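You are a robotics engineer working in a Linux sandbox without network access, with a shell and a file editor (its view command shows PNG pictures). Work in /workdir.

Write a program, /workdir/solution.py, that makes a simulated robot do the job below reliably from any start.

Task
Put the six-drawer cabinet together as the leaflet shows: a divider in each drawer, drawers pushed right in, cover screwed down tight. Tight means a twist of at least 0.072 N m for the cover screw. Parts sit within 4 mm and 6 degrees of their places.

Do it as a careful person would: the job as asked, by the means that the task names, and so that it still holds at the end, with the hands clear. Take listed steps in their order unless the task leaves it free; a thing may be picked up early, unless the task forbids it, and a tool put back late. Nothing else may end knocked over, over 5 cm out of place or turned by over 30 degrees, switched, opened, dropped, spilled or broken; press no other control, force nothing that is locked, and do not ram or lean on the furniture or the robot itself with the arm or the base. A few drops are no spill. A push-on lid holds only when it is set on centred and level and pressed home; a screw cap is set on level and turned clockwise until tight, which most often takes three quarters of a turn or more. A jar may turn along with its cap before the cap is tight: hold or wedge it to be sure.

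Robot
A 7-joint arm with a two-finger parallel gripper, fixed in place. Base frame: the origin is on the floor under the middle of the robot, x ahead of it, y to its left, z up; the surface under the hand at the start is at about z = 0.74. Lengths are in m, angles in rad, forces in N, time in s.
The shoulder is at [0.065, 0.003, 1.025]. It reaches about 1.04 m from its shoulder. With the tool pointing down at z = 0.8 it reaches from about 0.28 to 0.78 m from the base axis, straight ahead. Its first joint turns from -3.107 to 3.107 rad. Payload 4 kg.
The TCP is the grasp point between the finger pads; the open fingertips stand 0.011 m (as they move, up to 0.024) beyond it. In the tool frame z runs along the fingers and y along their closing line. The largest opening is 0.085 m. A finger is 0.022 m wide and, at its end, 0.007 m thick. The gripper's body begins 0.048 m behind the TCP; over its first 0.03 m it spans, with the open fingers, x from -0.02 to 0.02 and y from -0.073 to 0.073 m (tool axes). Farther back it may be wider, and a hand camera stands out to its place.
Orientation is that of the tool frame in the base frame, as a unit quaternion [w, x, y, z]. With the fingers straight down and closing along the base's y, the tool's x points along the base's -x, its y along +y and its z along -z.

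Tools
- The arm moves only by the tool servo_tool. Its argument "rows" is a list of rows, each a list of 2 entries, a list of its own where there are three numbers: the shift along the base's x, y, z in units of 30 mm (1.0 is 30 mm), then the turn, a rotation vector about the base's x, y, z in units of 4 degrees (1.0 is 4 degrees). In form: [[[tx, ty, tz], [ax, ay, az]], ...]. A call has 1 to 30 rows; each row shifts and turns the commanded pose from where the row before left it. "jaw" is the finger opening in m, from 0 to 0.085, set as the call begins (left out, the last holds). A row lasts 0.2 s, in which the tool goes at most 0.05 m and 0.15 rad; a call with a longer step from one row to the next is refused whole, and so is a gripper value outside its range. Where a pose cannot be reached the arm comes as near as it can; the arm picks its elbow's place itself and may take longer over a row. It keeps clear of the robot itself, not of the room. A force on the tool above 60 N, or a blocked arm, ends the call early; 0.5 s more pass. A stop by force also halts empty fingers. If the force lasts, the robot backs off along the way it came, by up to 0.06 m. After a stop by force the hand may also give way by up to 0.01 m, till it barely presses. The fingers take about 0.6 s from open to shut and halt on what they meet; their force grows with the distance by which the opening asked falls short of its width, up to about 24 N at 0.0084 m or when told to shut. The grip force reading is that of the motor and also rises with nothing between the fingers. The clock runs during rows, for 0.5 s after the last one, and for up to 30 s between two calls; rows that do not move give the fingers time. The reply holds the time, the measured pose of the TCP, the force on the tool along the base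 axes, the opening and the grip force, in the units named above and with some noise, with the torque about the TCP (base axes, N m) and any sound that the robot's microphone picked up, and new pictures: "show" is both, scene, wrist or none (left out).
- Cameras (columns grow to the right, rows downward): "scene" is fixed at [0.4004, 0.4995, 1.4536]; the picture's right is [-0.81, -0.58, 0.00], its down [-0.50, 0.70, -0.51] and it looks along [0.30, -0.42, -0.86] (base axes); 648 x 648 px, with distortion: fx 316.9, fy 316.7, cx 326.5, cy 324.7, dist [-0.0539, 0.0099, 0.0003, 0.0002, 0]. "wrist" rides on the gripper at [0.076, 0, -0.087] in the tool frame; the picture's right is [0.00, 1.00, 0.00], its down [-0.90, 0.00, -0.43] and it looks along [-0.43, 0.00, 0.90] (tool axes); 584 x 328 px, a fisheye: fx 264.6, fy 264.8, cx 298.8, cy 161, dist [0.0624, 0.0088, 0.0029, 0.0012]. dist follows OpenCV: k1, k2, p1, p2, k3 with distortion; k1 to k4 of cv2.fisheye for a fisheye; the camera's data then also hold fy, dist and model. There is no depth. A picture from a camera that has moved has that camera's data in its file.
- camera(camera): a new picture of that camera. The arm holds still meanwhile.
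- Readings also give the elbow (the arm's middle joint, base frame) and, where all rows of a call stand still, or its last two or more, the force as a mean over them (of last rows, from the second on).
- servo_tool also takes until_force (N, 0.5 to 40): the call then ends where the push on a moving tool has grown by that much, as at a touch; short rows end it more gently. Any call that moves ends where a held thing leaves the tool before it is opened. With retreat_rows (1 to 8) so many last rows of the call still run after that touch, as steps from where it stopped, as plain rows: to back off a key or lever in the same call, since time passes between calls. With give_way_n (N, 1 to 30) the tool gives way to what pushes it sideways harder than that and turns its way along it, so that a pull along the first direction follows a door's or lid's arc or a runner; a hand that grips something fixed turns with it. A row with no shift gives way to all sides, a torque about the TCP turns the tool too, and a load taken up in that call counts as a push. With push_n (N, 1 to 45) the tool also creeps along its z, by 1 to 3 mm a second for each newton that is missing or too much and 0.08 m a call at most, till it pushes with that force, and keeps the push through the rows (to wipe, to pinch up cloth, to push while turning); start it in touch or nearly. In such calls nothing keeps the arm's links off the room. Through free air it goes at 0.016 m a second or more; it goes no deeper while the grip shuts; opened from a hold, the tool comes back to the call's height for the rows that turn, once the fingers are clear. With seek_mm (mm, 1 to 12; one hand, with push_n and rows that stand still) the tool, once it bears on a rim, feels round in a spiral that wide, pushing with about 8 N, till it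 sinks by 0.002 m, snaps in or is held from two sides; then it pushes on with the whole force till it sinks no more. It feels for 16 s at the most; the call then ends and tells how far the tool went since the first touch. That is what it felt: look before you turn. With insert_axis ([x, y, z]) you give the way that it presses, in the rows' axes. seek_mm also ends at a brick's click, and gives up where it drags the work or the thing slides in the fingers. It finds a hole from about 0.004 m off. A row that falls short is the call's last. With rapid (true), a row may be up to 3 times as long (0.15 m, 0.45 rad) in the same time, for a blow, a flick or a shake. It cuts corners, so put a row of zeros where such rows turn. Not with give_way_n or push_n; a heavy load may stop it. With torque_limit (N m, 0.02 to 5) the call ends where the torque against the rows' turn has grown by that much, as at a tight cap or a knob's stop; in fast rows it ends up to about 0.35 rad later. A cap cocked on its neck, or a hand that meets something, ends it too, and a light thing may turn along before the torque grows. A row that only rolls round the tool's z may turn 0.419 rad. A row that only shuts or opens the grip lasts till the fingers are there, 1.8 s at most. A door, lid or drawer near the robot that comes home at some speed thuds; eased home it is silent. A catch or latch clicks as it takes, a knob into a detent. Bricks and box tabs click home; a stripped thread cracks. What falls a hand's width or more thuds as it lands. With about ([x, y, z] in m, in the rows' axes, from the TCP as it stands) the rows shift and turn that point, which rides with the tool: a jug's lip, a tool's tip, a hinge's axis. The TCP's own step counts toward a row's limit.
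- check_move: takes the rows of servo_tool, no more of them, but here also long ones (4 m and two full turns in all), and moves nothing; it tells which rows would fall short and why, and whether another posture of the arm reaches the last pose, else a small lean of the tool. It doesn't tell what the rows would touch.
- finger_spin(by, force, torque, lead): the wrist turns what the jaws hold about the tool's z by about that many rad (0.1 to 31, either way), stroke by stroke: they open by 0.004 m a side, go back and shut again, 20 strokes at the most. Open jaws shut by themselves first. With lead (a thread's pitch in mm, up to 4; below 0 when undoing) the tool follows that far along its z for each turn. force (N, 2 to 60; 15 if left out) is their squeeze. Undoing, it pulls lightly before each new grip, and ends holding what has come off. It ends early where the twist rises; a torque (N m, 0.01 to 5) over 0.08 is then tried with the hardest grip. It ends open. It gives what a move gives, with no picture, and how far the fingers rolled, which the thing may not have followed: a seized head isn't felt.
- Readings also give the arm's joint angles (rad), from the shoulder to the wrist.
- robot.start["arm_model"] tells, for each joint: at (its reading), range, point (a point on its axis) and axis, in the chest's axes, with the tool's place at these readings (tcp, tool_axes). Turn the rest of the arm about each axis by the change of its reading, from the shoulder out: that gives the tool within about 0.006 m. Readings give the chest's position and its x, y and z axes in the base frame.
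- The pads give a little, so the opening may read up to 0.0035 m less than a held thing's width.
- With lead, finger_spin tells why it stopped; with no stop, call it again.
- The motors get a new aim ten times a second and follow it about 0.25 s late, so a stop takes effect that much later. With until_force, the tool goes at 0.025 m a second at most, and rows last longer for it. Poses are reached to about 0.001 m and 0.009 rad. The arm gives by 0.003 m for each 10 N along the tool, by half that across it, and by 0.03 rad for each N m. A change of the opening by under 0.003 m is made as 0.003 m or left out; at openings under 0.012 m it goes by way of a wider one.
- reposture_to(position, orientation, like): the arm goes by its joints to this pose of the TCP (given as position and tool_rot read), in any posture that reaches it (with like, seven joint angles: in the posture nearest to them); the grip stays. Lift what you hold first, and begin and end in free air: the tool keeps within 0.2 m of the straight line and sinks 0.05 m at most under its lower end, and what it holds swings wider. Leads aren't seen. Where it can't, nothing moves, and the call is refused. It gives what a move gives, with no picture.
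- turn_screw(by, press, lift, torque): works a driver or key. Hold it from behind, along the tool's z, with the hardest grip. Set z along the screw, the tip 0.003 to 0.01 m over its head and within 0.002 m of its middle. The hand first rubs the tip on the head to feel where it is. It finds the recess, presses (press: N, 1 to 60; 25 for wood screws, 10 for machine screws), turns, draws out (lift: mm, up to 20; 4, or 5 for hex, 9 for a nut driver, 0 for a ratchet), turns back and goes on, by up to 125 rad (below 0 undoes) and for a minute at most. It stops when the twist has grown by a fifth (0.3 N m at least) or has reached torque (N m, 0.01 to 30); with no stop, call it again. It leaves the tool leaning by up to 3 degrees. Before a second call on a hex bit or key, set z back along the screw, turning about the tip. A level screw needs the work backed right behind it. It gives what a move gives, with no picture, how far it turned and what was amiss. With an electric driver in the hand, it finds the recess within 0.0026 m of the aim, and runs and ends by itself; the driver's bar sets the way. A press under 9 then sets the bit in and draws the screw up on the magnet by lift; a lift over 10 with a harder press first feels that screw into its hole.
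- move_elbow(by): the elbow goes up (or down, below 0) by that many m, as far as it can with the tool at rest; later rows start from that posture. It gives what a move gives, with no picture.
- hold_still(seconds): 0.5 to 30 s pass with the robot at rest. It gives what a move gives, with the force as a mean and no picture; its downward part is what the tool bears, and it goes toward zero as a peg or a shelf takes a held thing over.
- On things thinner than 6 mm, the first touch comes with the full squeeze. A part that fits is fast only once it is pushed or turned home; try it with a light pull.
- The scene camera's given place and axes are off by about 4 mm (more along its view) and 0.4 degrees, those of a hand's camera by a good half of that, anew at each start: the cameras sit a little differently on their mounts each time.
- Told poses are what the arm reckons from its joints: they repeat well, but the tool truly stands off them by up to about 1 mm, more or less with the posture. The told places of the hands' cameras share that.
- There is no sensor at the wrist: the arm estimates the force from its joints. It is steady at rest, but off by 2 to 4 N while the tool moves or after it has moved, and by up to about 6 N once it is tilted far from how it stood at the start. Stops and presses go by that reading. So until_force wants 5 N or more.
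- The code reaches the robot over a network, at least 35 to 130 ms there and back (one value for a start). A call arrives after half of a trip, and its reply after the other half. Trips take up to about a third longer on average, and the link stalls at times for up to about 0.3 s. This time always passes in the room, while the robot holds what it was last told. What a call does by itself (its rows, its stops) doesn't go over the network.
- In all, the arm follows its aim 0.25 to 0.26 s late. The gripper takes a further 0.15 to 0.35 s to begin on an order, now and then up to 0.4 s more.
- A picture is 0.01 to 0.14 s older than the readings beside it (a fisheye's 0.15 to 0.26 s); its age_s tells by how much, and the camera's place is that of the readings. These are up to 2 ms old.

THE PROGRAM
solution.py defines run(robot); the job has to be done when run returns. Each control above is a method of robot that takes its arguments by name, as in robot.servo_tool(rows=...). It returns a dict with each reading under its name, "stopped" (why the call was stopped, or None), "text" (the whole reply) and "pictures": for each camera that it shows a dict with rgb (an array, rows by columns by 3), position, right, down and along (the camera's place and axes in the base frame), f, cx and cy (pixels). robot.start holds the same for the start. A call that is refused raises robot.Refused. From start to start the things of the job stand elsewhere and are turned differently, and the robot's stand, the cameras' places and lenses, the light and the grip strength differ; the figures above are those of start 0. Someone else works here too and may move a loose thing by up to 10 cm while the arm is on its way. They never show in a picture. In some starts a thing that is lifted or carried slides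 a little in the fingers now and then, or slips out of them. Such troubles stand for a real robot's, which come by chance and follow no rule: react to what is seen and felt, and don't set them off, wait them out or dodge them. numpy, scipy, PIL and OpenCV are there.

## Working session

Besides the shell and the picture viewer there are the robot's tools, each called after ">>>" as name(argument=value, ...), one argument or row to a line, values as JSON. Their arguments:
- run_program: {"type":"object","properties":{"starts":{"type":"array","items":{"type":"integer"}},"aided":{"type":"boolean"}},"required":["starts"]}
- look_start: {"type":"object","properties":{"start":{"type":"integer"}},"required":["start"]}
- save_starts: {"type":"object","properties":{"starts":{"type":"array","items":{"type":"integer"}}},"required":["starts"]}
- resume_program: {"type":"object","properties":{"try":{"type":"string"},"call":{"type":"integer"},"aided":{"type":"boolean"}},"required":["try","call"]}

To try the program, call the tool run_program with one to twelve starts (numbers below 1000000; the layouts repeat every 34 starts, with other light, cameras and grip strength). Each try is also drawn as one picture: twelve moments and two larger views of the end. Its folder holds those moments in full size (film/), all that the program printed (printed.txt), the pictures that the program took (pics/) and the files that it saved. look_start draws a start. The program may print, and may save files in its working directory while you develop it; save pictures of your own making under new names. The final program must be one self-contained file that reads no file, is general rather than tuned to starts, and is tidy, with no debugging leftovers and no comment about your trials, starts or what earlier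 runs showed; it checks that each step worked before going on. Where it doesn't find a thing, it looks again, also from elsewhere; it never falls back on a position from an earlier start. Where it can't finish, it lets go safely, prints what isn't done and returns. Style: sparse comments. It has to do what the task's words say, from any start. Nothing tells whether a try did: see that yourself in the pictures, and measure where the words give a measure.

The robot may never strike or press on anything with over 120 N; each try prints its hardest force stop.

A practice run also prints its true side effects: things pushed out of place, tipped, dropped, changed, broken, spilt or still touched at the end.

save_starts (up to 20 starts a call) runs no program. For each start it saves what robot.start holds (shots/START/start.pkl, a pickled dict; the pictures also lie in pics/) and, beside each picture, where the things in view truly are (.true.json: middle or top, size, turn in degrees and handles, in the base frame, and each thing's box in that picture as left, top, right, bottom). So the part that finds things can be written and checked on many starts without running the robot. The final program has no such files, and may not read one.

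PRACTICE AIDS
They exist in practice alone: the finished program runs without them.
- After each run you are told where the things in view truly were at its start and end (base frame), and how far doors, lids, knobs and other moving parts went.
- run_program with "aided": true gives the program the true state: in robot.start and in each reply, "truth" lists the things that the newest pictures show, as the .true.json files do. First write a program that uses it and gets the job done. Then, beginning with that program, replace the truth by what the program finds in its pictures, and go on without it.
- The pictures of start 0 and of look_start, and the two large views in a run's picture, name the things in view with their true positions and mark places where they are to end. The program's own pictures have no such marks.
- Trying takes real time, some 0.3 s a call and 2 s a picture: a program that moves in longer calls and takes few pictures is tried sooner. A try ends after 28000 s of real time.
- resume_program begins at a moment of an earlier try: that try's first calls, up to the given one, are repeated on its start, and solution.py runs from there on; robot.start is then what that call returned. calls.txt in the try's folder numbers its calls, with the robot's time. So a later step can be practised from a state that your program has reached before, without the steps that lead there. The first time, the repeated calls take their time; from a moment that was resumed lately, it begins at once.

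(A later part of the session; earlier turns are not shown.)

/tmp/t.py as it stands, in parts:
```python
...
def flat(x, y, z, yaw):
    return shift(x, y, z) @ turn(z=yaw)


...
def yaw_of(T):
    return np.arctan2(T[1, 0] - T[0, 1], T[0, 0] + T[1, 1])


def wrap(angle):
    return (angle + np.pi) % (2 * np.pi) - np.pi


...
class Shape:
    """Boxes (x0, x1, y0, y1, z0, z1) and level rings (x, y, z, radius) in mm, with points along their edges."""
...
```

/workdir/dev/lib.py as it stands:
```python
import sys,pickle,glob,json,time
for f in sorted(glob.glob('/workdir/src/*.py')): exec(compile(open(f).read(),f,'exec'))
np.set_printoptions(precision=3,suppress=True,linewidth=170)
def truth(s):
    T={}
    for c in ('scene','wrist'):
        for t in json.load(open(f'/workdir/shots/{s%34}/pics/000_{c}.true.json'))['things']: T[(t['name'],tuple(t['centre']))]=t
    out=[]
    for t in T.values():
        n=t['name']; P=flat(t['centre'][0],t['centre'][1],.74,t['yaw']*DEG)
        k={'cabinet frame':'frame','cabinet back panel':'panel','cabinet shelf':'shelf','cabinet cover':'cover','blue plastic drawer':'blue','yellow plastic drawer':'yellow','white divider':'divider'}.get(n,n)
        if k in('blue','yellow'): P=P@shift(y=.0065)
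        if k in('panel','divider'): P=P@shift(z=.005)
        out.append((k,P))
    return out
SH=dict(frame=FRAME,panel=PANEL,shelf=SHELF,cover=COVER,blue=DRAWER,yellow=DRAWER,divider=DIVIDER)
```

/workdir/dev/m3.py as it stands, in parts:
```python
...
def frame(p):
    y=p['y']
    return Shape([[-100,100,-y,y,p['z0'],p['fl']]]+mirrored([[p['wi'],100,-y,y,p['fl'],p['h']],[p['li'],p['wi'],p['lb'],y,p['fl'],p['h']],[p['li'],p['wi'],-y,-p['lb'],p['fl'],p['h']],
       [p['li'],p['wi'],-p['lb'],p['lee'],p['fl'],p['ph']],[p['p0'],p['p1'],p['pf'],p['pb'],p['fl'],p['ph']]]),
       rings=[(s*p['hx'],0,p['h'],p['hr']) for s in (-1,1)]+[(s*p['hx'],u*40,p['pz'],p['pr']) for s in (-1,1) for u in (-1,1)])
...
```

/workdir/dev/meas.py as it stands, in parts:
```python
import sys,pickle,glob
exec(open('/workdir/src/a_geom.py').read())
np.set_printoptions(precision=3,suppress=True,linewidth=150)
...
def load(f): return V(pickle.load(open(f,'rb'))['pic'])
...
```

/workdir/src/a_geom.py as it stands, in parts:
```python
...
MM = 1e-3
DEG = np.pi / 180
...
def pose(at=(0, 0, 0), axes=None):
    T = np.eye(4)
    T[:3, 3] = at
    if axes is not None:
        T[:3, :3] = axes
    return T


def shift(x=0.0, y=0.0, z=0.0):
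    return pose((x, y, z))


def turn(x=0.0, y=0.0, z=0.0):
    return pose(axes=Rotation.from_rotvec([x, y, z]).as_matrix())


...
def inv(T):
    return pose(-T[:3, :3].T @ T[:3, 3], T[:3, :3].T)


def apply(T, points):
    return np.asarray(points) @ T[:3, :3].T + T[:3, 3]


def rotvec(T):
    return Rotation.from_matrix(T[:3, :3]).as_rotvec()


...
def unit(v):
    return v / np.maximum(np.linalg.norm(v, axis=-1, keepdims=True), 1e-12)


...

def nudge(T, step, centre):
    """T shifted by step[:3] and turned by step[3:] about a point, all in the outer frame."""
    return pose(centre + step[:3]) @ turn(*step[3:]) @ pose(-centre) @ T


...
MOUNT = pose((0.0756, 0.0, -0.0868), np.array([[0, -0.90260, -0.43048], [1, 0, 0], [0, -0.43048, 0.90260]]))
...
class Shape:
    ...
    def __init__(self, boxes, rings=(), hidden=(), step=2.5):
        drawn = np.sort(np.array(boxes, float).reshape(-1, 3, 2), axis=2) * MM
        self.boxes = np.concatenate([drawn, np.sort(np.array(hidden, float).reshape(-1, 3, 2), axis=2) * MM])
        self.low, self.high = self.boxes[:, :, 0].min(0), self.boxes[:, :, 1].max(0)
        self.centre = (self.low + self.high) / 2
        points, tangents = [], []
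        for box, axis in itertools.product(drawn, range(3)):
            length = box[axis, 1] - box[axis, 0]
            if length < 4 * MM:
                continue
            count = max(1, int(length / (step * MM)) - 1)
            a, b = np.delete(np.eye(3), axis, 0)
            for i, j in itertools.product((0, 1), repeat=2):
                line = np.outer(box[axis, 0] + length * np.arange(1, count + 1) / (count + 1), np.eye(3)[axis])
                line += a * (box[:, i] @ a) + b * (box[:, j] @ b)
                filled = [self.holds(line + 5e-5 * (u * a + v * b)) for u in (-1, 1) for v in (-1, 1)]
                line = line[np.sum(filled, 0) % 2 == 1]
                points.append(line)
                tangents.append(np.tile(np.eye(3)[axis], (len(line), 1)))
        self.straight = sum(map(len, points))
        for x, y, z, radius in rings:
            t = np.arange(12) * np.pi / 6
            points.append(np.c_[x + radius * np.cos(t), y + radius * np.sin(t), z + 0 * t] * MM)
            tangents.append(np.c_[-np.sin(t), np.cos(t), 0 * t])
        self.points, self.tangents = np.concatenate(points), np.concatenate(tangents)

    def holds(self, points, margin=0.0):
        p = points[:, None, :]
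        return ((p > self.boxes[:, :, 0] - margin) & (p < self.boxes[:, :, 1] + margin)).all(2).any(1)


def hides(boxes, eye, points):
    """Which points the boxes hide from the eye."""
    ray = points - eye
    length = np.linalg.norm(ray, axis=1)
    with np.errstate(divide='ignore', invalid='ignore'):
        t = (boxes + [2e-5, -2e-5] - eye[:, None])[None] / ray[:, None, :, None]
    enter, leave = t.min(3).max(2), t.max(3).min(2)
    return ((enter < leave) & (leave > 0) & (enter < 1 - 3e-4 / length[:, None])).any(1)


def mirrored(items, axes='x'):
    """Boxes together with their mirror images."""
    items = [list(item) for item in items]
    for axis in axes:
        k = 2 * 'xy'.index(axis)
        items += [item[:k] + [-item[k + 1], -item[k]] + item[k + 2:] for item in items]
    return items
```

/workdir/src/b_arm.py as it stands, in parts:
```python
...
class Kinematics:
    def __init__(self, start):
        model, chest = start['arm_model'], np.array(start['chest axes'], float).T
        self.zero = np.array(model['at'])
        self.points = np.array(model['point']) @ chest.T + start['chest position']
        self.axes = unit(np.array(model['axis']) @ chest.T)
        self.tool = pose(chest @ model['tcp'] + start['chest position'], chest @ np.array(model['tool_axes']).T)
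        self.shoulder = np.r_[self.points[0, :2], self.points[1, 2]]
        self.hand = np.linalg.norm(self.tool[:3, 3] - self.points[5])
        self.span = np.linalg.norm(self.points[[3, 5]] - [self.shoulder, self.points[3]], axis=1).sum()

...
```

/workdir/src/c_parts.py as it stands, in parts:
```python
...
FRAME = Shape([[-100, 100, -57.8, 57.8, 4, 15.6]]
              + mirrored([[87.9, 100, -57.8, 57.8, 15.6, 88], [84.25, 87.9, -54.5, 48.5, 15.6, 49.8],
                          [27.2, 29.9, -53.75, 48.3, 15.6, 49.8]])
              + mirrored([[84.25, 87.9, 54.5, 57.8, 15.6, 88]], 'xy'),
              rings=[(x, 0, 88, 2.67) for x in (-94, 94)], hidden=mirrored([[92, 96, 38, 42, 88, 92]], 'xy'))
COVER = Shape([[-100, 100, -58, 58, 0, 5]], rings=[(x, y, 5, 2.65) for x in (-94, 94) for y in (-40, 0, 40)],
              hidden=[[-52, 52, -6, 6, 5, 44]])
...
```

View /workdir/v/a.png

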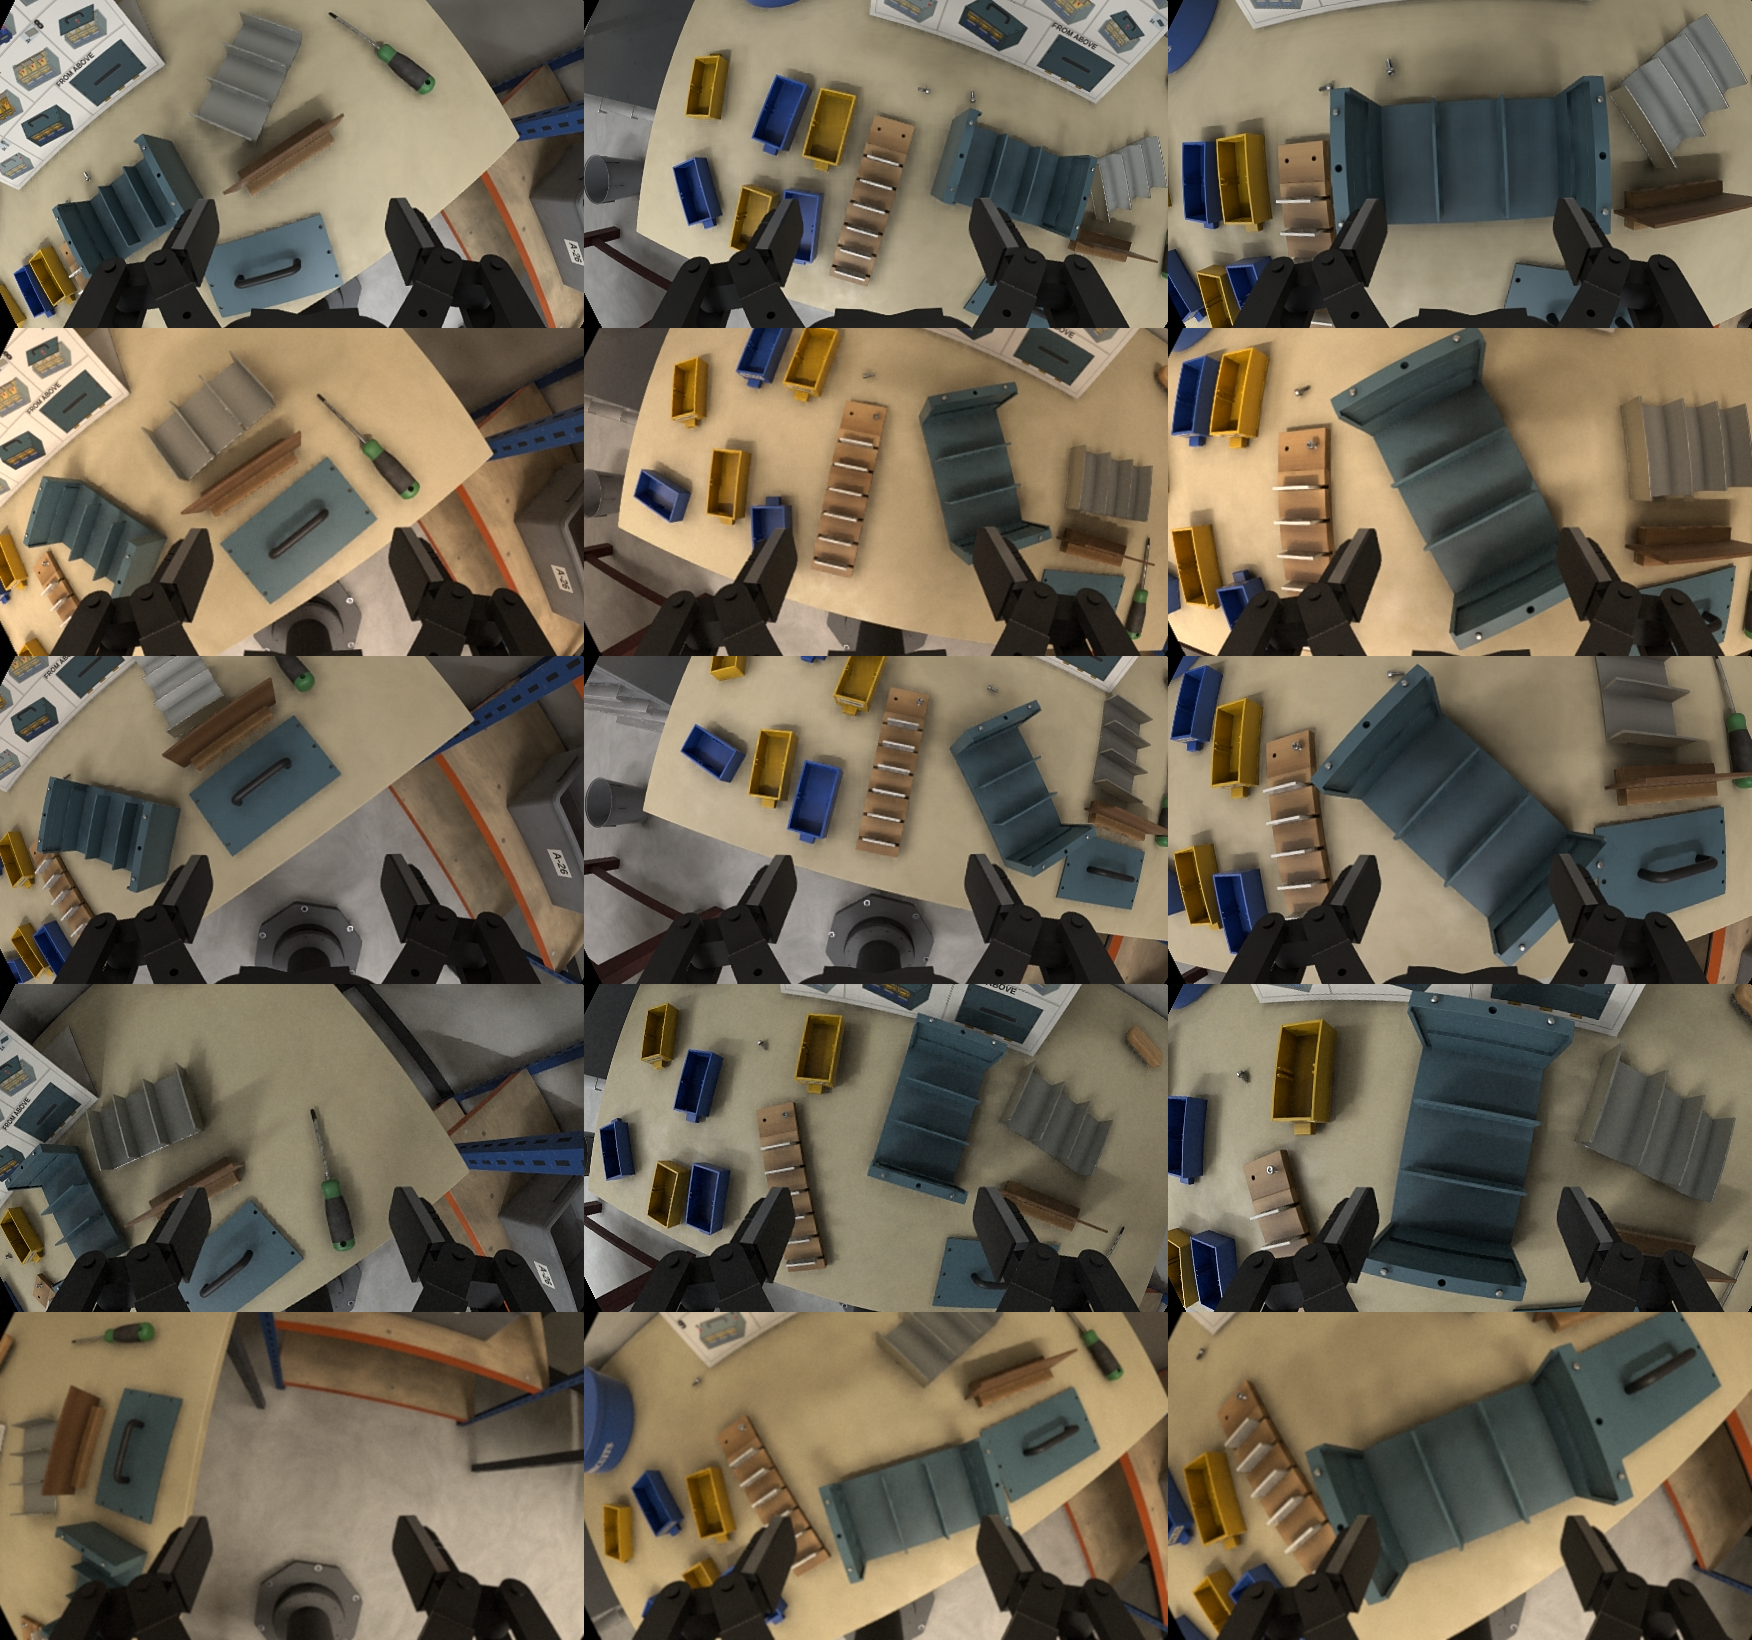

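```bash
cd /workdir && python - <<'E'
s=open('src/a_geom.py').read()
s=s.replace('''def nudge(T, step, centre):
    """T shifted by step[:3] and turned by step[3:] about a point, all in the outer frame."""
    return pose(centre + step[:3]) @ turn(*step[3:]) @ pose(-centre) @ T
''','''def nudge(T, step, pivot):
    """T shifted by step[:3] and turned by step[3:], both in the axes of the pose pivot."""
    return pivot @ pose(step[:3]) @ turn(*step[3:]) @ inv(pivot) @ T
''')
a=s.index("        self.straight = sum"); b=s.index("def mirrored")
s=s[:a]+'''        for x, y, z, radius in rings:
            t = np.arange(12) * np.pi / 6
            points.append(np.c_[x + radius * np.cos(t), y + radius * np.sin(t), z + 0 * t] * MM)
            tangents.append(np.c_[-np.sin(t), np.cos(t), 0 * t] * 0.3)
        self.points, self.tangents = np.concatenate(points), np.concatenate(tangents)
        self.corners = np.array(list(itertools.product(*zip(self.low, self.high))))

    def holds(self, points, margin=0.0):
        p = points[:, None, :]
        return ((p > self.boxes[:, :, 0] - margin) & (p < self.boxes[:, :, 1] + margin)).all(2).any(1)

    def outline(self, eye):
        """The edge points in sight of the eye, with their tangents (short ones where the edge is curved)."""
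        seen = ~hides(self.boxes, eye, self.points)
        return self.points[seen], self.tangents[seen]


def hides(boxes, eye, points):
    """Which points the boxes hide from the eye."""
    ray = points - eye
    ray[ray == 0] = 1e-12
    end = 1 - 3e-4 / np.linalg.norm(ray, axis=1)
    slope = (1 / ray).T.copy()
    hidden = np.zeros(len(points), bool)
    for box in boxes + [2e-5, -2e-5] - eye[:, None]:
        a, b = box[:, :1] * slope, box[:, 1:] * slope
        enter, leave = np.minimum(a, b).max(0), np.maximum(a, b).min(0)
        hidden |= (enter < leave) & (leave > 0) & (enter < end)
    return hidden


'''+s[b:]
open('src/a_geom.py','w').write(s)
E
cat >> src/c_parts.py <<'E'


def fingertip(width):
    """How far the fingertips stand beyond the TCP."""
    return 0.0242 - 0.05715 * (1 - np.sqrt(1 - (width / 0.1143 - 0.087) ** 2))


def finger_boxes(width):
    half, tip = width * 500, fingertip(width) / MM
    boxes = mirrored([[-11.5, 11.5, half - 0.5, half + 8, tip - 38, tip + 0.5],
                      [-14, 14, half + 2, half + 17, tip - 48, tip - 22],
                      [-20, 20, 0.6 * half, half + 30, -48, tip - 42]], 'y') + [[-22, 22, -73, 73, -80, -48]]
    return np.array(boxes).reshape(-1, 3, 2) * MM


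class Part:
    def __init__(self, name, shape, colour, place):
        self.name, self.shape, self.colour, self.pose = name, shape, colour, place
        self.base, self.load = None, []

    def move_to(self, place):
        for part in self.load:
            part.move_to(place @ inv(self.pose) @ part.pose)
        self.pose = place

    def rest_on(self, base):
        if self.base:
            self.base.load.remove(self)
        self.base = base
        if base:
            base.load.append(self)

    def family(self):
        return [self] + [part for rider in self.load for part in rider.family()]

    @property
    def centre(self):
        return apply(self.pose, self.shape.centre)
E
cat > src/d_sight.py <<'E'


# ---------------------------------------------------------------- pictures

# log(red / green) and log(blue / green), less the table's
TINTS = {'table': [(0, 0)], 'grey': [(-0.06, 0.15)], 'teal': [(-0.3, 0.28)], 'wood': [(0.2, -0.1)],
         'blue': [(-0.4, 0.75), (-0.7, 1.0)], 'yellow': [(0.2, -0.8), (0.22, -1.5)], 'other': [(-0.6, -0.3), (0.7, -0.3)]}
COLOURS = list(TINTS)


class View:
    """A picture of the wrist camera, with the tool's pose and the opening at that moment."""

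    def __init__(self, picture, width, mount):
        self.lens, self.width = picture, width
        self.image = picture['rgb'].astype(np.float32)
        axes = Rotation.from_matrix(np.stack([picture['right'], picture['down'], picture['along']], 1)).as_matrix()
        self.tool = pose(picture['position'], axes) @ inv(MOUNT)
        self.camera = self.tool @ mount
        grain = np.abs(self.image - cv2.GaussianBlur(self.image, (0, 0), 2))
        self.faint = 0.8 + 1.1 * np.median(grain)
        self.labels = None

    def project(self, points):
        p, lens = apply(inv(self.camera), points), self.lens
        r = np.hypot(p[..., 0], p[..., 1]) + 1e-12
        angle = np.arctan2(r, p[..., 2])
        scale = angle * np.polyval(list(lens['dist'][3::-1]) + [1], angle ** 2) / r
        return np.stack([p[..., 0] * scale * lens['f'] + lens['cx'], p[..., 1] * scale * lens['fy'] + lens['cy']], -1)

    def shows(self, points, others=(), border=4):
        """Which points lie in the picture, not hidden by the hand or the other parts."""
        pixels, eye = self.project(points), self.camera[:3, 3]
        seen = ((pixels > border) & (pixels < np.array(self.image.shape[1::-1]) - 1 - border)).all(1)
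        for boxes, T in [(finger_boxes(self.width), self.tool)] + [(part.shape.boxes, part.pose) for part in others]:
            seen[seen] = ~hides(boxes, apply(inv(T), eye), apply(inv(T), points[seen]))
        return seen

    def tones(self, blur=1.2):
        """Per pixel: the two colour ratios and the brightness, as logarithms."""
        r, g, b = np.log(cv2.GaussianBlur(self.image, (0, 0), blur) + 3).transpose(2, 0, 1)
        return np.stack([r - g, b - g, g], -1)

    def colours(self, points, table):
        """The index in COLOURS of what the picture shows at these points."""
        if self.labels is None:
            tones = self.tones() - table
            away = [np.min([np.linalg.norm(tones[..., :2] - tint, axis=-1) for tint in TINTS[name]], 0) for name in COLOURS]
            self.labels = np.argmin(away, 0)
            self.labels[(self.labels < 2) & (tones[..., 2] < -1.2)] = COLOURS.index('other')
        pixels = np.clip(np.rint(self.project(points)).astype(int), 0, np.array(self.image.shape[1::-1]) - 1)
        return self.labels[pixels[:, 1], pixels[:, 0]]


def table_tone(views):
    tones = np.concatenate([view.tones(2)[10:200:3, 100:-100:3].reshape(-1, 3) for view in views])
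    counts, *bins = np.histogram2d(tones[:, 0], tones[:, 1], 100, [[-1, 1], [-1, 1]])
    counts = ndimage.gaussian_filter(counts, 1)
    # The table is the most yellowish of the colours that fill much of the pictures.
    peaks = np.argwhere((counts == ndimage.maximum_filter(counts, 5)) & (counts > 0.3 * counts.max()))
    i, j = peaks[peaks[:, 1].argmin()]
    return np.median(tones[np.linalg.norm(tones[:, :2] - [bins[0][i] + 0.01, bins[1][j] + 0.01], axis=1) < 0.05], 0)


# ---------------------------------------------------------------- fitting a shape's edges to pictures

class Edges:
    """The edges that a picture shows across a shape's outline, up to reach pixels from it."""

    def __init__(self, view, shape, T, others, reach, most=900):
        self.view = view
        local, tangents = shape.outline(apply(inv(T), view.camera[:3, 3]))
        points, tangents = apply(T, local), tangents @ T[:3, :3].T
        across = np.linalg.norm(np.cross(unit(points - view.camera[:3, 3]), unit(tangents)), axis=1)
        keep = np.flatnonzero(view.shows(points, others) & (across > 0.3))
        keep = keep[::len(keep) // most + 1]
        self.local, self.pixels = local[keep], view.project(points[keep])
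        along = unit(view.project(points[keep] + 1e-4 * tangents[keep]) - self.pixels)
        self.normals = along[:, ::-1] * [-1, 1]
        along *= np.linalg.norm(tangents[keep], axis=1, keepdims=True)
        steps = np.arange(-np.ceil(2 * reach) - 5, np.ceil(2 * reach) + 6) / 2
        self.offsets = steps[4:-4]
        self.peaks = self.strength = np.zeros((0, len(self.offsets)))
        if len(keep):
            xy = (self.pixels[:, None] + steps[:, None] * self.normals[:, None]).astype(np.float32)
            profile = np.mean([cv2.remap(view.image, xy + np.float32(k * along[:, None]), None, cv2.INTER_CUBIC,
                                         borderMode=cv2.BORDER_REPLICATE) for k in (-2.4, -1.2, 0, 1.2, 2.4)], 0)
            slope = np.linalg.norm(2 * ndimage.gaussian_filter1d(profile, 1.3, axis=1, order=1), axis=2)[:, 3:-3]
            before, at, after = slope[:, :-2], slope[:, 1:-1], slope[:, 2:]
            self.peaks = self.offsets + 0.25 * (before - after) / np.minimum(before - 2 * at + after, -1e-6)
            self.strength = np.clip((at / view.faint - 1) / 2.5, 0, 1) * ((at > before) & (at >= after))

    def match(self, spread):
        """Takes the likeliest edge for each point; gives how well each point is borne out."""
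        merit = self.strength * np.exp(-0.5 * (np.clip(self.peaks / spread, -9, 9)) ** 2)
        best = np.arange(len(merit)), merit.argmax(1)
        self.weights = self.strength[best]
        self.found = self.pixels + self.normals * np.where(self.weights > 0, self.peaks[best], 0)[:, None]
        return merit[best]

    def misfit(self, T, pivot):
        """Pixels from the outline to the matched edges, and how the outline answers to a nudge about the pivot."""
        points = apply(T, self.local)
        pixels = self.view.project(points)
        pull = np.stack([((self.view.project(points + 1e-5 * axis) - pixels) * self.normals).sum(1) / 1e-5
                         for axis in pivot[:3, :3].T], 1)
        return ((self.found - pixels) * self.normals).sum(1), np.c_[pull, np.cross(apply(inv(pivot), points), pull)]

    def trust(self, miss, spread):
        return self.weights / (1 + (miss / spread) ** 2) ** 2 / 0.7 ** 2


def slack(x=0.0, y=0.0, z=0.0, rx=0.0, ry=0.0, rz=0.0):
    """How far a pose may be off, in mm and degrees."""
    return np.array([x * MM, y * MM, z * MM, rx * DEG, ry * DEG, rz * DEG]) + 1e-7


def search(shape, T, views, doubt, pivot, others):
    """The nudge within the doubt that puts most of the outline on edges, tried over the three widest ways."""
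    sets = [Edges(view, shape, T, others, 1, 900 // len(views)) for view in views]
    for edges in sets:
        edges.match(1)
    motion = np.concatenate([edges.misfit(T, pivot)[1] for edges in sets]) * doubt
    if len(motion) < 8:
        return np.zeros(6)
    travel = np.sqrt(np.mean(motion ** 2, 0))
    ways = np.argsort(-travel)[:3]
    counts = np.clip(np.ceil(travel[ways] / 0.6), 1, 14).astype(int)
    blur = max(0.6, 0.8 * (travel[ways] / counts).max())
    reach = min(np.percentile(np.abs(motion[:, ways]).sum(1), 90) + 2, 45)
    strength = np.concatenate([Edges(view, shape, T, others, reach, 900 // len(views)).strength for view in views])
    merit = ndimage.grey_dilation(np.log(strength + 1e-3), mode='nearest',
                                  structure=-0.5 * (np.arange(-12, 13)[None] / 2 / blur) ** 2)
    merit = np.exp(merit).astype(np.float32)
    merit[:, [0, -1]] = 0
    grid = np.array(list(itertools.product(*[np.linspace(-1, 1, 2 * n + 1) for n in counts])), np.float32)
    columns = np.float32(2 * motion[:, ways]) @ grid.T + np.float32(merit.shape[1] / 2)
    score = np.take_along_axis(merit, np.clip(columns, 0, merit.shape[1] - 1).astype(np.int32), 1).mean(0)
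    step = np.zeros(6)
    step[ways] = grid[np.argmax(score * (1 - 0.03 * (grid ** 2).sum(1)))]
    return step * doubt


def fit(shape, T, views, doubt, pivot=None, others=()):
    """The pose near T that suits the pictures, the share of the outline that they bear out, and its point count."""
    pivot = T if pivot is None else pivot
    step = search(shape, T, views, doubt, pivot, others)
    for spread in (1.5, 1.0, 0.7):
        sets = [Edges(view, shape, nudge(T, step, pivot), others, 2 * spread) for view in views]
        merit = np.concatenate([edges.match(spread) for edges in sets])
        for _ in range(3):
            normal, pull = np.diag(4 / doubt ** 2), -4 * step / doubt ** 2
            for edges in sets:
                miss, motion = edges.misfit(nudge(T, step, pivot), pivot)
                weighed = motion.T * edges.trust(miss, spread)
                normal, pull = normal + weighed @ motion, pull + weighed @ miss
            step = step + np.linalg.solve(normal, pull)
    return nudge(T, step, pivot), merit.sum() / max(len(merit), 8), len(merit)


def calibrate(views, parts, mount, height):
    """Adjusts the camera's mount, the table's height, the parts' poses and the arm's small errors to one another."""
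    pairs = []
    for (i, view), (j, part) in itertools.product(enumerate(views), enumerate(parts)):
        others = [other for other in parts if other is not part]
        if view.shows(apply(part.pose, part.shape.corners)).sum() >= 4:
            T, share, count = fit(part.shape, part.pose, [view], slack(9, 9, 4, rz=4), others=others)
            if share > 0.35 and count > 60:
                pairs.append((i, j, T, others))
    doubt = np.concatenate([slack(3, 3, 3, 0.3, 0.3, 0.3), [1.5 * MM]] + [slack(0.4, 0.4, 0.4, 0.04, 0.04, 0.04)] * len(views)
                           + [slack(30, 30, 0, rz=20)] * len(parts))
    state, tools, places = np.zeros(len(doubt)), [view.tool for view in views], [part.pose for part in parts]
    sets = [Edges(views[i], parts[j].shape, T, others, 2) for i, j, T, others in pairs]
    for spread in (8, 3, 1.5, 1.0, 0.7, 0.7):
        if spread < 1.5:
            sets = [Edges(views[i], parts[j].shape, parts[j].pose, others, 2 * spread) for i, j, _, others in pairs]
        normal, pull = np.diag(1 / doubt ** 2), -state / doubt ** 2
        for (i, j, _, _), edges in zip(pairs, sets):
            edges.match(min(spread, 1))
            miss, by_part = edges.misfit(parts[j].pose, places[j])
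            by_mount, by_arm = (-edges.misfit(parts[j].pose, pivot)[1] for pivot in (views[i].camera, tools[i]))
            motion = np.c_[by_mount, by_part[:, 2], by_arm, by_part]
            columns = np.r_[0:7, 7 + 6 * i + np.arange(6), 7 + 6 * (len(views) + j) + np.arange(6)]
            weighed = motion.T * edges.trust(miss, spread)
            normal[np.ix_(columns, columns)] += weighed @ motion
            pull[columns] += weighed @ miss
        state += np.linalg.solve(normal, pull)
        steps, fixed = state[7:].reshape(-1, 6), nudge(mount, state[:6], mount)
        for view, tool, step in zip(views, tools, steps):
            view.camera = nudge(tool, step, tool) @ fixed
        for part, place, step in zip(parts, places, steps[len(views):]):
            part.pose = shift(z=state[6]) @ nudge(place, step, place)
    return fixed, height + state[6]
E
cat > dev/c2.py <<'E'
exec(open('/workdir/dev/lib.py').read())
for s in range(6):
    V_=pickle.load(open(f'runs/006_start{s}/views.pkl','rb')); vs=[View(p,r['width'],MOUNT) for n,p,r in V_]
    parts=[Part(k,SH[k],k,P) for k,P in truth(s) if k in SH and k not in('divider','panel')]
    T0=[p.pose for p in parts]; t=time.time()
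    m,h=calibrate(vs,parts,MOUNT,.74); d=inv(MOUNT)@m
    print(s,'mount',(m[:3,3]-MOUNT[:3,3])*1e3,rotvec(d)/DEG,'h',round(h,5),'t',round(time.time()-t,1),'faint',round(float(vs[0].faint),2),table_tone(vs[:5]))
    print('  err mean',np.mean([(p.pose-T)[:2,3]*1e3 for p,T in zip(parts,T0)],0),'std',np.std([(p.pose-T)[:2,3]*1e3 for p,T in zip(parts,T0)],0),'perview',np.std([(v.camera-v.tool@m)[:3,3]*1e3 for v in vs],0))
    print('  ',[(p.name[0],round(fit(p.shape,p.pose,vs,slack(1,1,0,rz=1),others=[q for q in parts if q is not p])[1],2)) for p in parts])
    f=[p for p in parts if p.name=='frame'][0]
    print('  flip',round(fit(FRAME,f.pose@turn(z=np.pi),vs,slack(1,1,0,rz=1))[1],3),round(fit(FRAME,f.pose,vs,slack(1,1,0,rz=1))[1],3),'as cover',fit(COVER,f.pose,vs,slack(5,5,0,rz=3))[1])
E
python dev/c2.py 2>&1 | sed 's/np.float64//g'
```

```text
0 mount [-0.053  2.682  1.427] [-0.12  -0.139  0.229] h 0.73986 t 2.3 faint 3.33 [ 0.106 -0.21   4.753]
  err mean [1.195 1.545] std [0.464 0.959] perview [0.324 0.255 0.451]
   [('f', (0.64)), ('s', (0.64)), ('b', (0.68)), ('b', (0.66)), ('b', (0.67)), ('y', (0.75)), ('y', (0.76)), ('y', (0.68)), ('c', (0.73))]
  flip 0.614 0.641 as cover 0.26061669216417727
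1 mount [ 0.447 -0.415 -2.771] [ 0.15  -0.244  0.467] h 0.7362 t 2.2 faint 2.06 [ 0.065 -0.193  5.011]
  err mean [-0.516 -0.61 ] std [0.501 0.675] perview [0.211 0.752 0.982]
   [('f', (0.67)), ('s', (0.73)), ('b', (0.87)), ('b', (0.73)), ('b', (0.75)), ('y', (0.87)), ('y', (0.85)), ('y', (0.71)), ('c', (0.76))]
  flip 0.652 0.668 as cover 0.3448292072791803
2 mount [-1.004 -0.368  1.446] [-0.197 -0.088  0.291] h 0.7392 t 2.3 faint 2.58 [ 0.166 -0.303  5.107]
  err mean [-0.059  0.335] std [0.328 0.585] perview [0.382 0.355 0.283]
   [('f', (0.77)), ('s', (0.79)), ('b', (0.79)), ('b', (0.73)), ('b', (0.74)), ('y', (0.74)), ('y', (0.77)), ('y', (0.72)), ('c', (0.8))]
  flip 0.725 0.768 as cover 0.3533948490856292
3 mount [ 1.293  2.382 -3.358] [-0.017 -0.198  0.312] h 0.73815 t 2.4 faint 2.23 [ 0.094 -0.212  4.964]
  err mean [1.214 1.871] std [0.32  0.455] perview [0.321 0.301 0.534]
   [('f', (0.79)), ('s', (0.77)), ('b', (0.78)), ('b', (0.71)), ('b', (0.74)), ('y', (0.81)), ('y', (0.79)), ('y', (0.81)), ('c', (0.88))]
  flip 0.74 0.79 as cover 0.3215719205365512
4 mount [-0.671 -0.217  3.321] [0.001 0.073 0.051] h 0.73837 t 2.7 faint 2.79 [ 0.06  -0.208  4.898]
  err mean [0.298 1.624] std [0.273 0.531] perview [0.498 0.451 0.342]
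   [('f', (0.76)), ('s', (0.76)), ('b', (0.79)), ('b', (0.71)), ('b', (0.76)), ('y', (0.74)), ('y', (0.79)), ('y', (0.74)), ('c', (0.87))]
  flip 0.708 0.763 as cover 0.3068913336123114
5 mount [-2.094 -0.982  4.904] [ 0.1   -0.009  0.111] h 0.73827 t 1.9 faint 2.34 [ 0.15  -0.337  4.878]
  err mean [ 0.45  -0.284] std [0.595 0.468] perview [0.343 0.482 0.371]
   [('f', (0.75)), ('s', (0.62)), ('b', (0.72)), ('b', (0.7)), ('b', (0.6)), ('y', (0.66)), ('y', (0.69)), ('y', (0.64)), ('c', (0.72))]
  flip 0.714 0.752 as cover 0.28451695061998583
```

```bash
cd /workdir && cat > dev/c3.py <<'E'
exec(open('/workdir/dev/lib.py').read())
def over(v,items,box,sc,gain=1.0,gam=0.6):
    x0,y0,x1,y1=box
    im=cv2.resize(np.clip((v.image[y0:y1,x0:x1,::-1]/255.)**gam*255*gain,0,255).astype(np.uint8),None,fx=sc,fy=sc,interpolation=cv2.INTER_CUBIC)
    for sh,T in items:
        for u in v.project(apply(T,sh.outline(apply(inv(T),v.camera[:3,3]))[0])): cv2.circle(im,tuple(np.round(((u-[x0,y0]+0.5)*sc-0.5)*16).astype(int)),16,(0,0,255),-1,cv2.LINE_AA,4)
    return im
if __name__=='__main__':
  ims=[]
  for s in (2,3):
    V_=pickle.load(open(f'runs/006_start{s}/views.pkl','rb')); vs=[View(p,r['width'],MOUNT) for n,p,r in V_]
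    parts=[Part(k,SH[k],k,P) for k,P in truth(s) if k in SH and k not in('divider','panel')]
    m,h=calibrate(vs,parts,MOUNT,.74); v=vs[0]; v.camera=v.tool@m; v.image=np.mean([u.image for u in vs],0)
    P=Shape(mirrored([[-11,11,42.5,49.5,-26,11]],'y'))
    ims.append(np.hstack([over(v,[(P,v.tool)],b,6,1.3) for b in((120,190,230,300),(365,190,475,300))])); print([r['width'] for n,p,r in V_])
  cv2.imwrite('v/a.png',np.vstack(ims))
E
python dev/c3.py
```

```text
[0.0852, 0.0852, 0.0852, 0.0852, 0.0852, 0.0852, 0.0852, 0.0852]
[0.0853, 0.0853, 0.0853, 0.0853, 0.0853, 0.0853, 0.0853, 0.0853]
```

View /workdir/v/a.png

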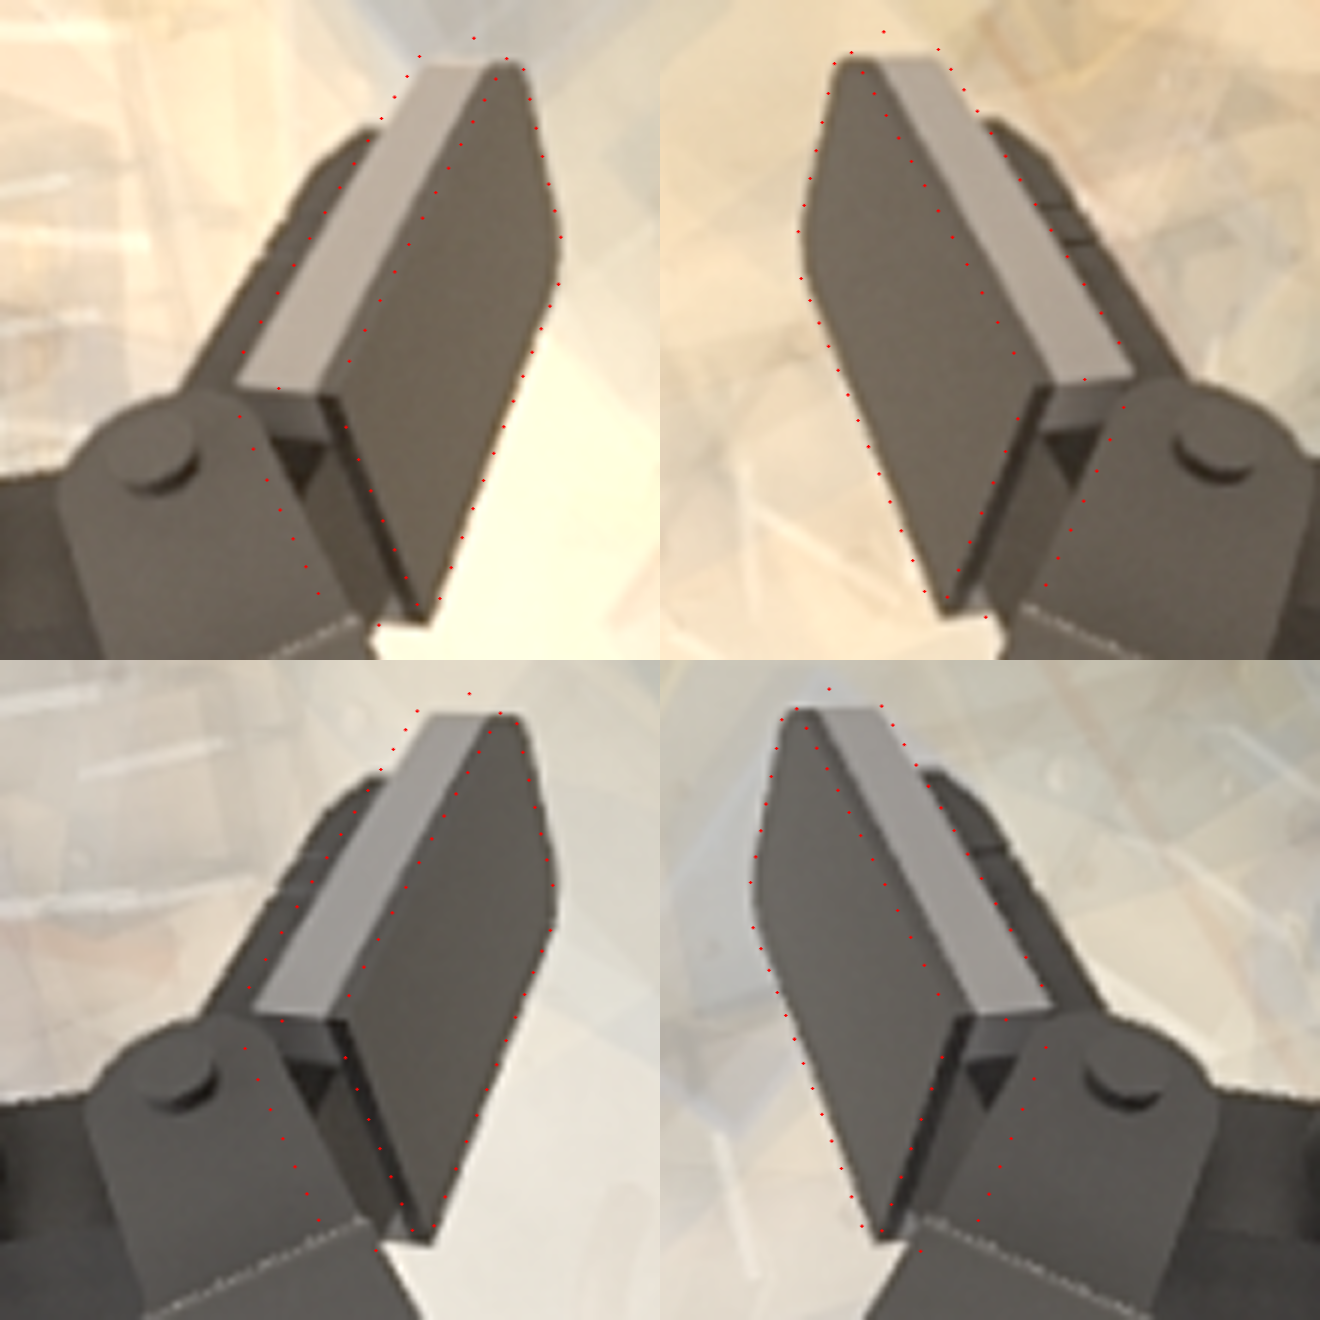

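```bash
cd /workdir && cat > src/e_map.py <<'E'


# ---------------------------------------------------------------- the table seen from above

CELL = 0.004
GRID = np.stack(np.meshgrid(np.arange(0, 1.15, CELL), np.arange(-0.75, 0.85, CELL), indexing='ij'), -1)


class Plan:
    """The colours that a set of pictures shows on levels above the table."""

    def __init__(self, views, height, table):
        self.views, self.height, self.table, self.levels = views, height, table, {}

    def level(self, z):
        if z not in self.levels:
            points = np.c_[GRID.reshape(-1, 2), np.full(GRID[..., 0].size, self.height + z)]
            labels = [np.where(view.shows(points), view.colours(points, self.table), -1) for view in self.views]
            self.levels[z] = np.array(labels, np.int8).reshape(-1, *GRID.shape[:2])
        return self.levels[z]

    def share(self, colours, heights):
        """Per cell, the share of the pictures that show one of the colours; zero where none looks."""
        labels = np.concatenate([self.level(z) for z in heights])
        return np.isin(labels, [COLOURS.index(c) for c in colours]).sum(0) / np.maximum((labels >= 0).sum(0), 1)

    def top(self):
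        """The cells of the table top, with what stands on it."""
        patches, _ = ndimage.label(ndimage.binary_opening(self.share(['table'], [0]) > 0.6, iterations=2))
        sizes = np.bincount(patches.ravel())[1:]
        cells = np.argwhere(np.isin(patches, 1 + np.flatnonzero(sizes > 0.2 * sizes.max(initial=0))))
        inside = np.zeros(patches.shape, np.uint8)
        if len(cells):
            cv2.fillConvexPoly(inside, cv2.convexHull(cells[:, ::-1].astype(np.int32)), 1)
        return inside > 0

    def oblongs(self, colours, heights, size, count):
        """The poses (up to a half turn) of the patches most like an oblong of this size and colour."""
        fill = np.float32(np.clip((self.share(colours, heights) - 0.35) / 0.5, 0, 1))
        xy = np.stack(np.meshgrid(*[np.arange(-40, 41) * CELL] * 2, indexing='ij'), -1)
        yaws, scores = np.arange(0, 180, 4) * DEG, []
        for yaw in yaws:
            out = (np.abs(xy @ turn(z=yaw)[:2, :2]) - np.array(size) / 2).max(2)
            inner, outer = np.clip(0.5 - out / CELL, 0, 1), np.clip(3.5 - out / CELL, 0, 1)
            scores.append(cv2.filter2D(fill, -1, np.float32(inner / inner.sum() - 0.8 * (outer - inner) / (outer - inner).sum())))
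        best, which, found = np.max(scores, 0) * self.top(), np.argmax(scores, 0), []
        while len(found) < count and best.max() > 0.25:
            cell = np.unravel_index(best.argmax(), best.shape)
            found.append(flat(*GRID[cell], self.height, yaws[which[cell]]))
            local = (GRID - GRID[cell]) @ found[-1][:2, :2]
            best[(np.abs(local) < np.array(size) / 2 + 0.4 * min(size)).all(2)] = 0
        return found
E
cat > dev/c4.py <<'E'
exec(open('/workdir/dev/lib.py').read())
KINDS=dict(frame=(FRAME,['teal'],(.015,.045),(.2,.116)),cover=(COVER,['teal'],(.003,),(.2,.116)),shelf=(SHELF,['grey'],(.003,.015),(.174,.102)),
 blue=(DRAWER,['blue'],(.003,.028),(.052,.1)),yellow=(DRAWER,['yellow'],(.003,.028),(.052,.1)),rack=(RACK,['wood','grey'],(.003,.015),(.06,.248)),stand=(STAND,['wood'],(.003,.015),(.14,.04)))
ims=[]
for s in range(6):
    V_=pickle.load(open(f'runs/006_start{s}/views.pkl','rb')); vs=[View(p,r['width'],MOUNT) for n,p,r in V_]
    parts=[Part(k,SH[k],k,P) for k,P in truth(s) if k in SH and k not in('divider','panel')]
    m,h=calibrate(vs,parts,MOUNT,.74); t=time.time()
    vs=vs[:5]; pl=Plan(vs,h,table_tone(vs)); TR=truth(s); o=f'{s} '
    dv=[P for k,P in TR if k=='divider']; R=dv[0].copy(); R[:3,3]=np.mean([P[:3,3] for P in dv],0); TR+=[('rack',R)]+[('stand',P) for k,P in TR if k=='panel']
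    for k,(sh,col,hs,size) in KINDS.items():
        o+=' '+k+':'
        for T in pl.oblongs(col,hs,size,5 if sh is DRAWER else 3):
            off=shift(y=-.0212) if k=='rack' else np.eye(4)
            r=[fit(sh,T@turn(z=a)@off,vs,slack(10,10,0,rz=7)) for a in (0,np.pi)]; r.sort(key=lambda x:-x[1]); P=r[0][0]
            e=min([(np.linalg.norm((P-Q)[:2,3])*1e3,wrap(yaw_of(P)-yaw_of(Q))/DEG) for kk,Q in TR if kk==k] or [(999,0)])
            o+=' [%.2f/%.2f %s]'%(r[0][1],r[1][1],'%.0f,%.0f'%e if e[0]<20 else 'x')
    print(o,round(time.time()-t,1))
    im=np.zeros(GRID.shape[:2]+(3,))
    for c,bgr in dict(table=(140,190,200),grey=(200,200,200),teal=(140,120,0),wood=(20,70,150),blue=(255,0,0),yellow=(0,255,255),other=(0,0,0)).items(): im+=pl.share([c],[.003])[...,None]*bgr
    im[~pl.top()]*=.5; ims.append(im[::-1,::-1])
cv2.imwrite('v/a.png',cv2.resize(np.vstack([np.hstack(ims[:3]),np.hstack(ims[3:])]).astype(np.uint8),None,fx=1.3,fy=1.3))
E
python dev/c4.py
```

```text
0  frame: [0.63/0.62 1,0] [0.21/0.18 x] [0.21/0.21 x] cover: [0.78/0.78 1,-0] [0.36/0.36 x] [0.29/0.29 x] shelf: [0.56/0.56 2,-1] [0.19/0.19 x] [0.28/0.28 x] blue: [0.66/0.62 3,-0] [0.65/0.61 2,-0] [0.65/0.62 2,-0] [0.16/0.16 x] [0.18/0.17 x] yellow: [0.74/0.69 2,0] [0.74/0.71 2,0] [0.68/0.62 3,-0] rack: [0.59/0.47 2,0] [0.17/0.15 x] [0.22/0.22 x] stand: [0.31/0.31 1,-0] [0.24/0.24 x] [0.21/0.21 x] 6.9
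1  frame: [0.84/0.78 2,0] [0.39/0.36 x] cover: [0.28/0.28 x] [0.80/0.80 1,0] [0.45/0.42 x] shelf: [0.44/0.44 10,-0] [0.29/0.28 x] [0.28/0.27 x] blue: [0.74/0.73 0,-0] [0.74/0.71 1,-0] [0.23/0.21 x] [0.35/0.33 x] [0.18/0.17 x] yellow: [0.71/0.67 1,-0] [0.85/0.81 1,-0] [0.50/0.40 x] rack: [0.73/0.53 1,0] [0.34/0.28 x] [0.32/0.30 x] stand: [0.60/0.60 1,0] [0.22/0.21 x] [0.29/0.29 x] 6.3
2  frame: [0.77/0.74 1,0] [0.23/0.22 x] cover: [0.86/0.86 0,180] [0.31/0.31 x] [0.28/0.26 x] shelf: [0.78/0.78 0,-180] [0.25/0.23 x] [0.29/0.29 x] blue: [0.72/0.67 1,0] [0.73/0.71 1,0] [0.78/0.76 0,0] [0.23/0.22 x] [0.36/0.31 x] yellow: [0.74/0.70 1,-0] [0.75/0.74 1,0] [0.71/0.70 1,0] rack: [0.77/0.52 0,0] [0.18/0.18 x] [0.39/0.39 x] stand: [0.59/0.59 1,180] [0.21/0.17 x] [0.32/0.32 x] 6.3
3  frame: [0.80/0.76 2,0] [0.20/0.19 x] [0.32/0.31 x] cover: [0.85/0.85 2,-180] [0.42/0.42 x] [0.49/0.49 x] shelf: [0.37/0.37 x] [0.40/0.39 x] [0.31/0.31 x] blue: [0.71/0.67 3,-0] [0.76/0.72 2,-0] [0.71/0.68 3,-0] [0.20/0.19 x] [0.46/0.43 x] yellow: [0.81/0.74 3,0] [0.81/0.78 2,0] [0.79/0.77 2,0] [0.33/0.28 x] rack: [0.73/0.62 2,0] [0.29/0.28 x] [0.28/0.28 x] stand: [0.56/0.56 1,-0] [0.30/0.30 x] [0.33/0.33 x] 6.3
4  frame: [0.74/0.69 2,-1] [0.37/0.32 x] [0.25/0.23 x] cover: [0.29/0.29 x] [0.80/0.80 1,-180] [0.24/0.24 x] shelf: [0.77/0.77 1,180] [0.28/0.27 x] [0.37/0.36 x] blue: [0.75/0.72 2,-1] [0.71/0.66 2,0] [0.78/0.72 2,-0] [0.33/0.30 x] [0.27/0.24 x] yellow: [0.74/0.68 2,-0] [0.78/0.76 2,0] [0.74/0.72 2,0] rack: [0.73/0.52 1,0] [0.34/0.31 x] [0.18/0.18 x] stand: [0.57/0.57 1,-0] [0.30/0.30 x] [0.30/0.30 x] 6.8
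5  frame: [0.80/0.79 1,0] [0.18/0.18 x] cover: [0.69/0.69 2,0] [0.26/0.26 x] [0.26/0.26 x] shelf: [0.59/0.59 1,180] [0.11/0.10 x] [0.33/0.33 x] blue: [0.59/0.56 1,0] [0.70/0.66 1,0] [0.72/0.58 1,-0] [0.15/0.15 x] [0.13/0.12 x] yellow: [0.70/0.65 1,0] [0.66/0.62 1,-0] [0.64/0.61 1,-0] rack: [0.66/0.53 0,0] [0.28/0.26 x] [0.11/0.11 x] stand: [0.50/0.50 1,-180] [0.12/0.10 x] [0.21/0.19 x] 6.2
```

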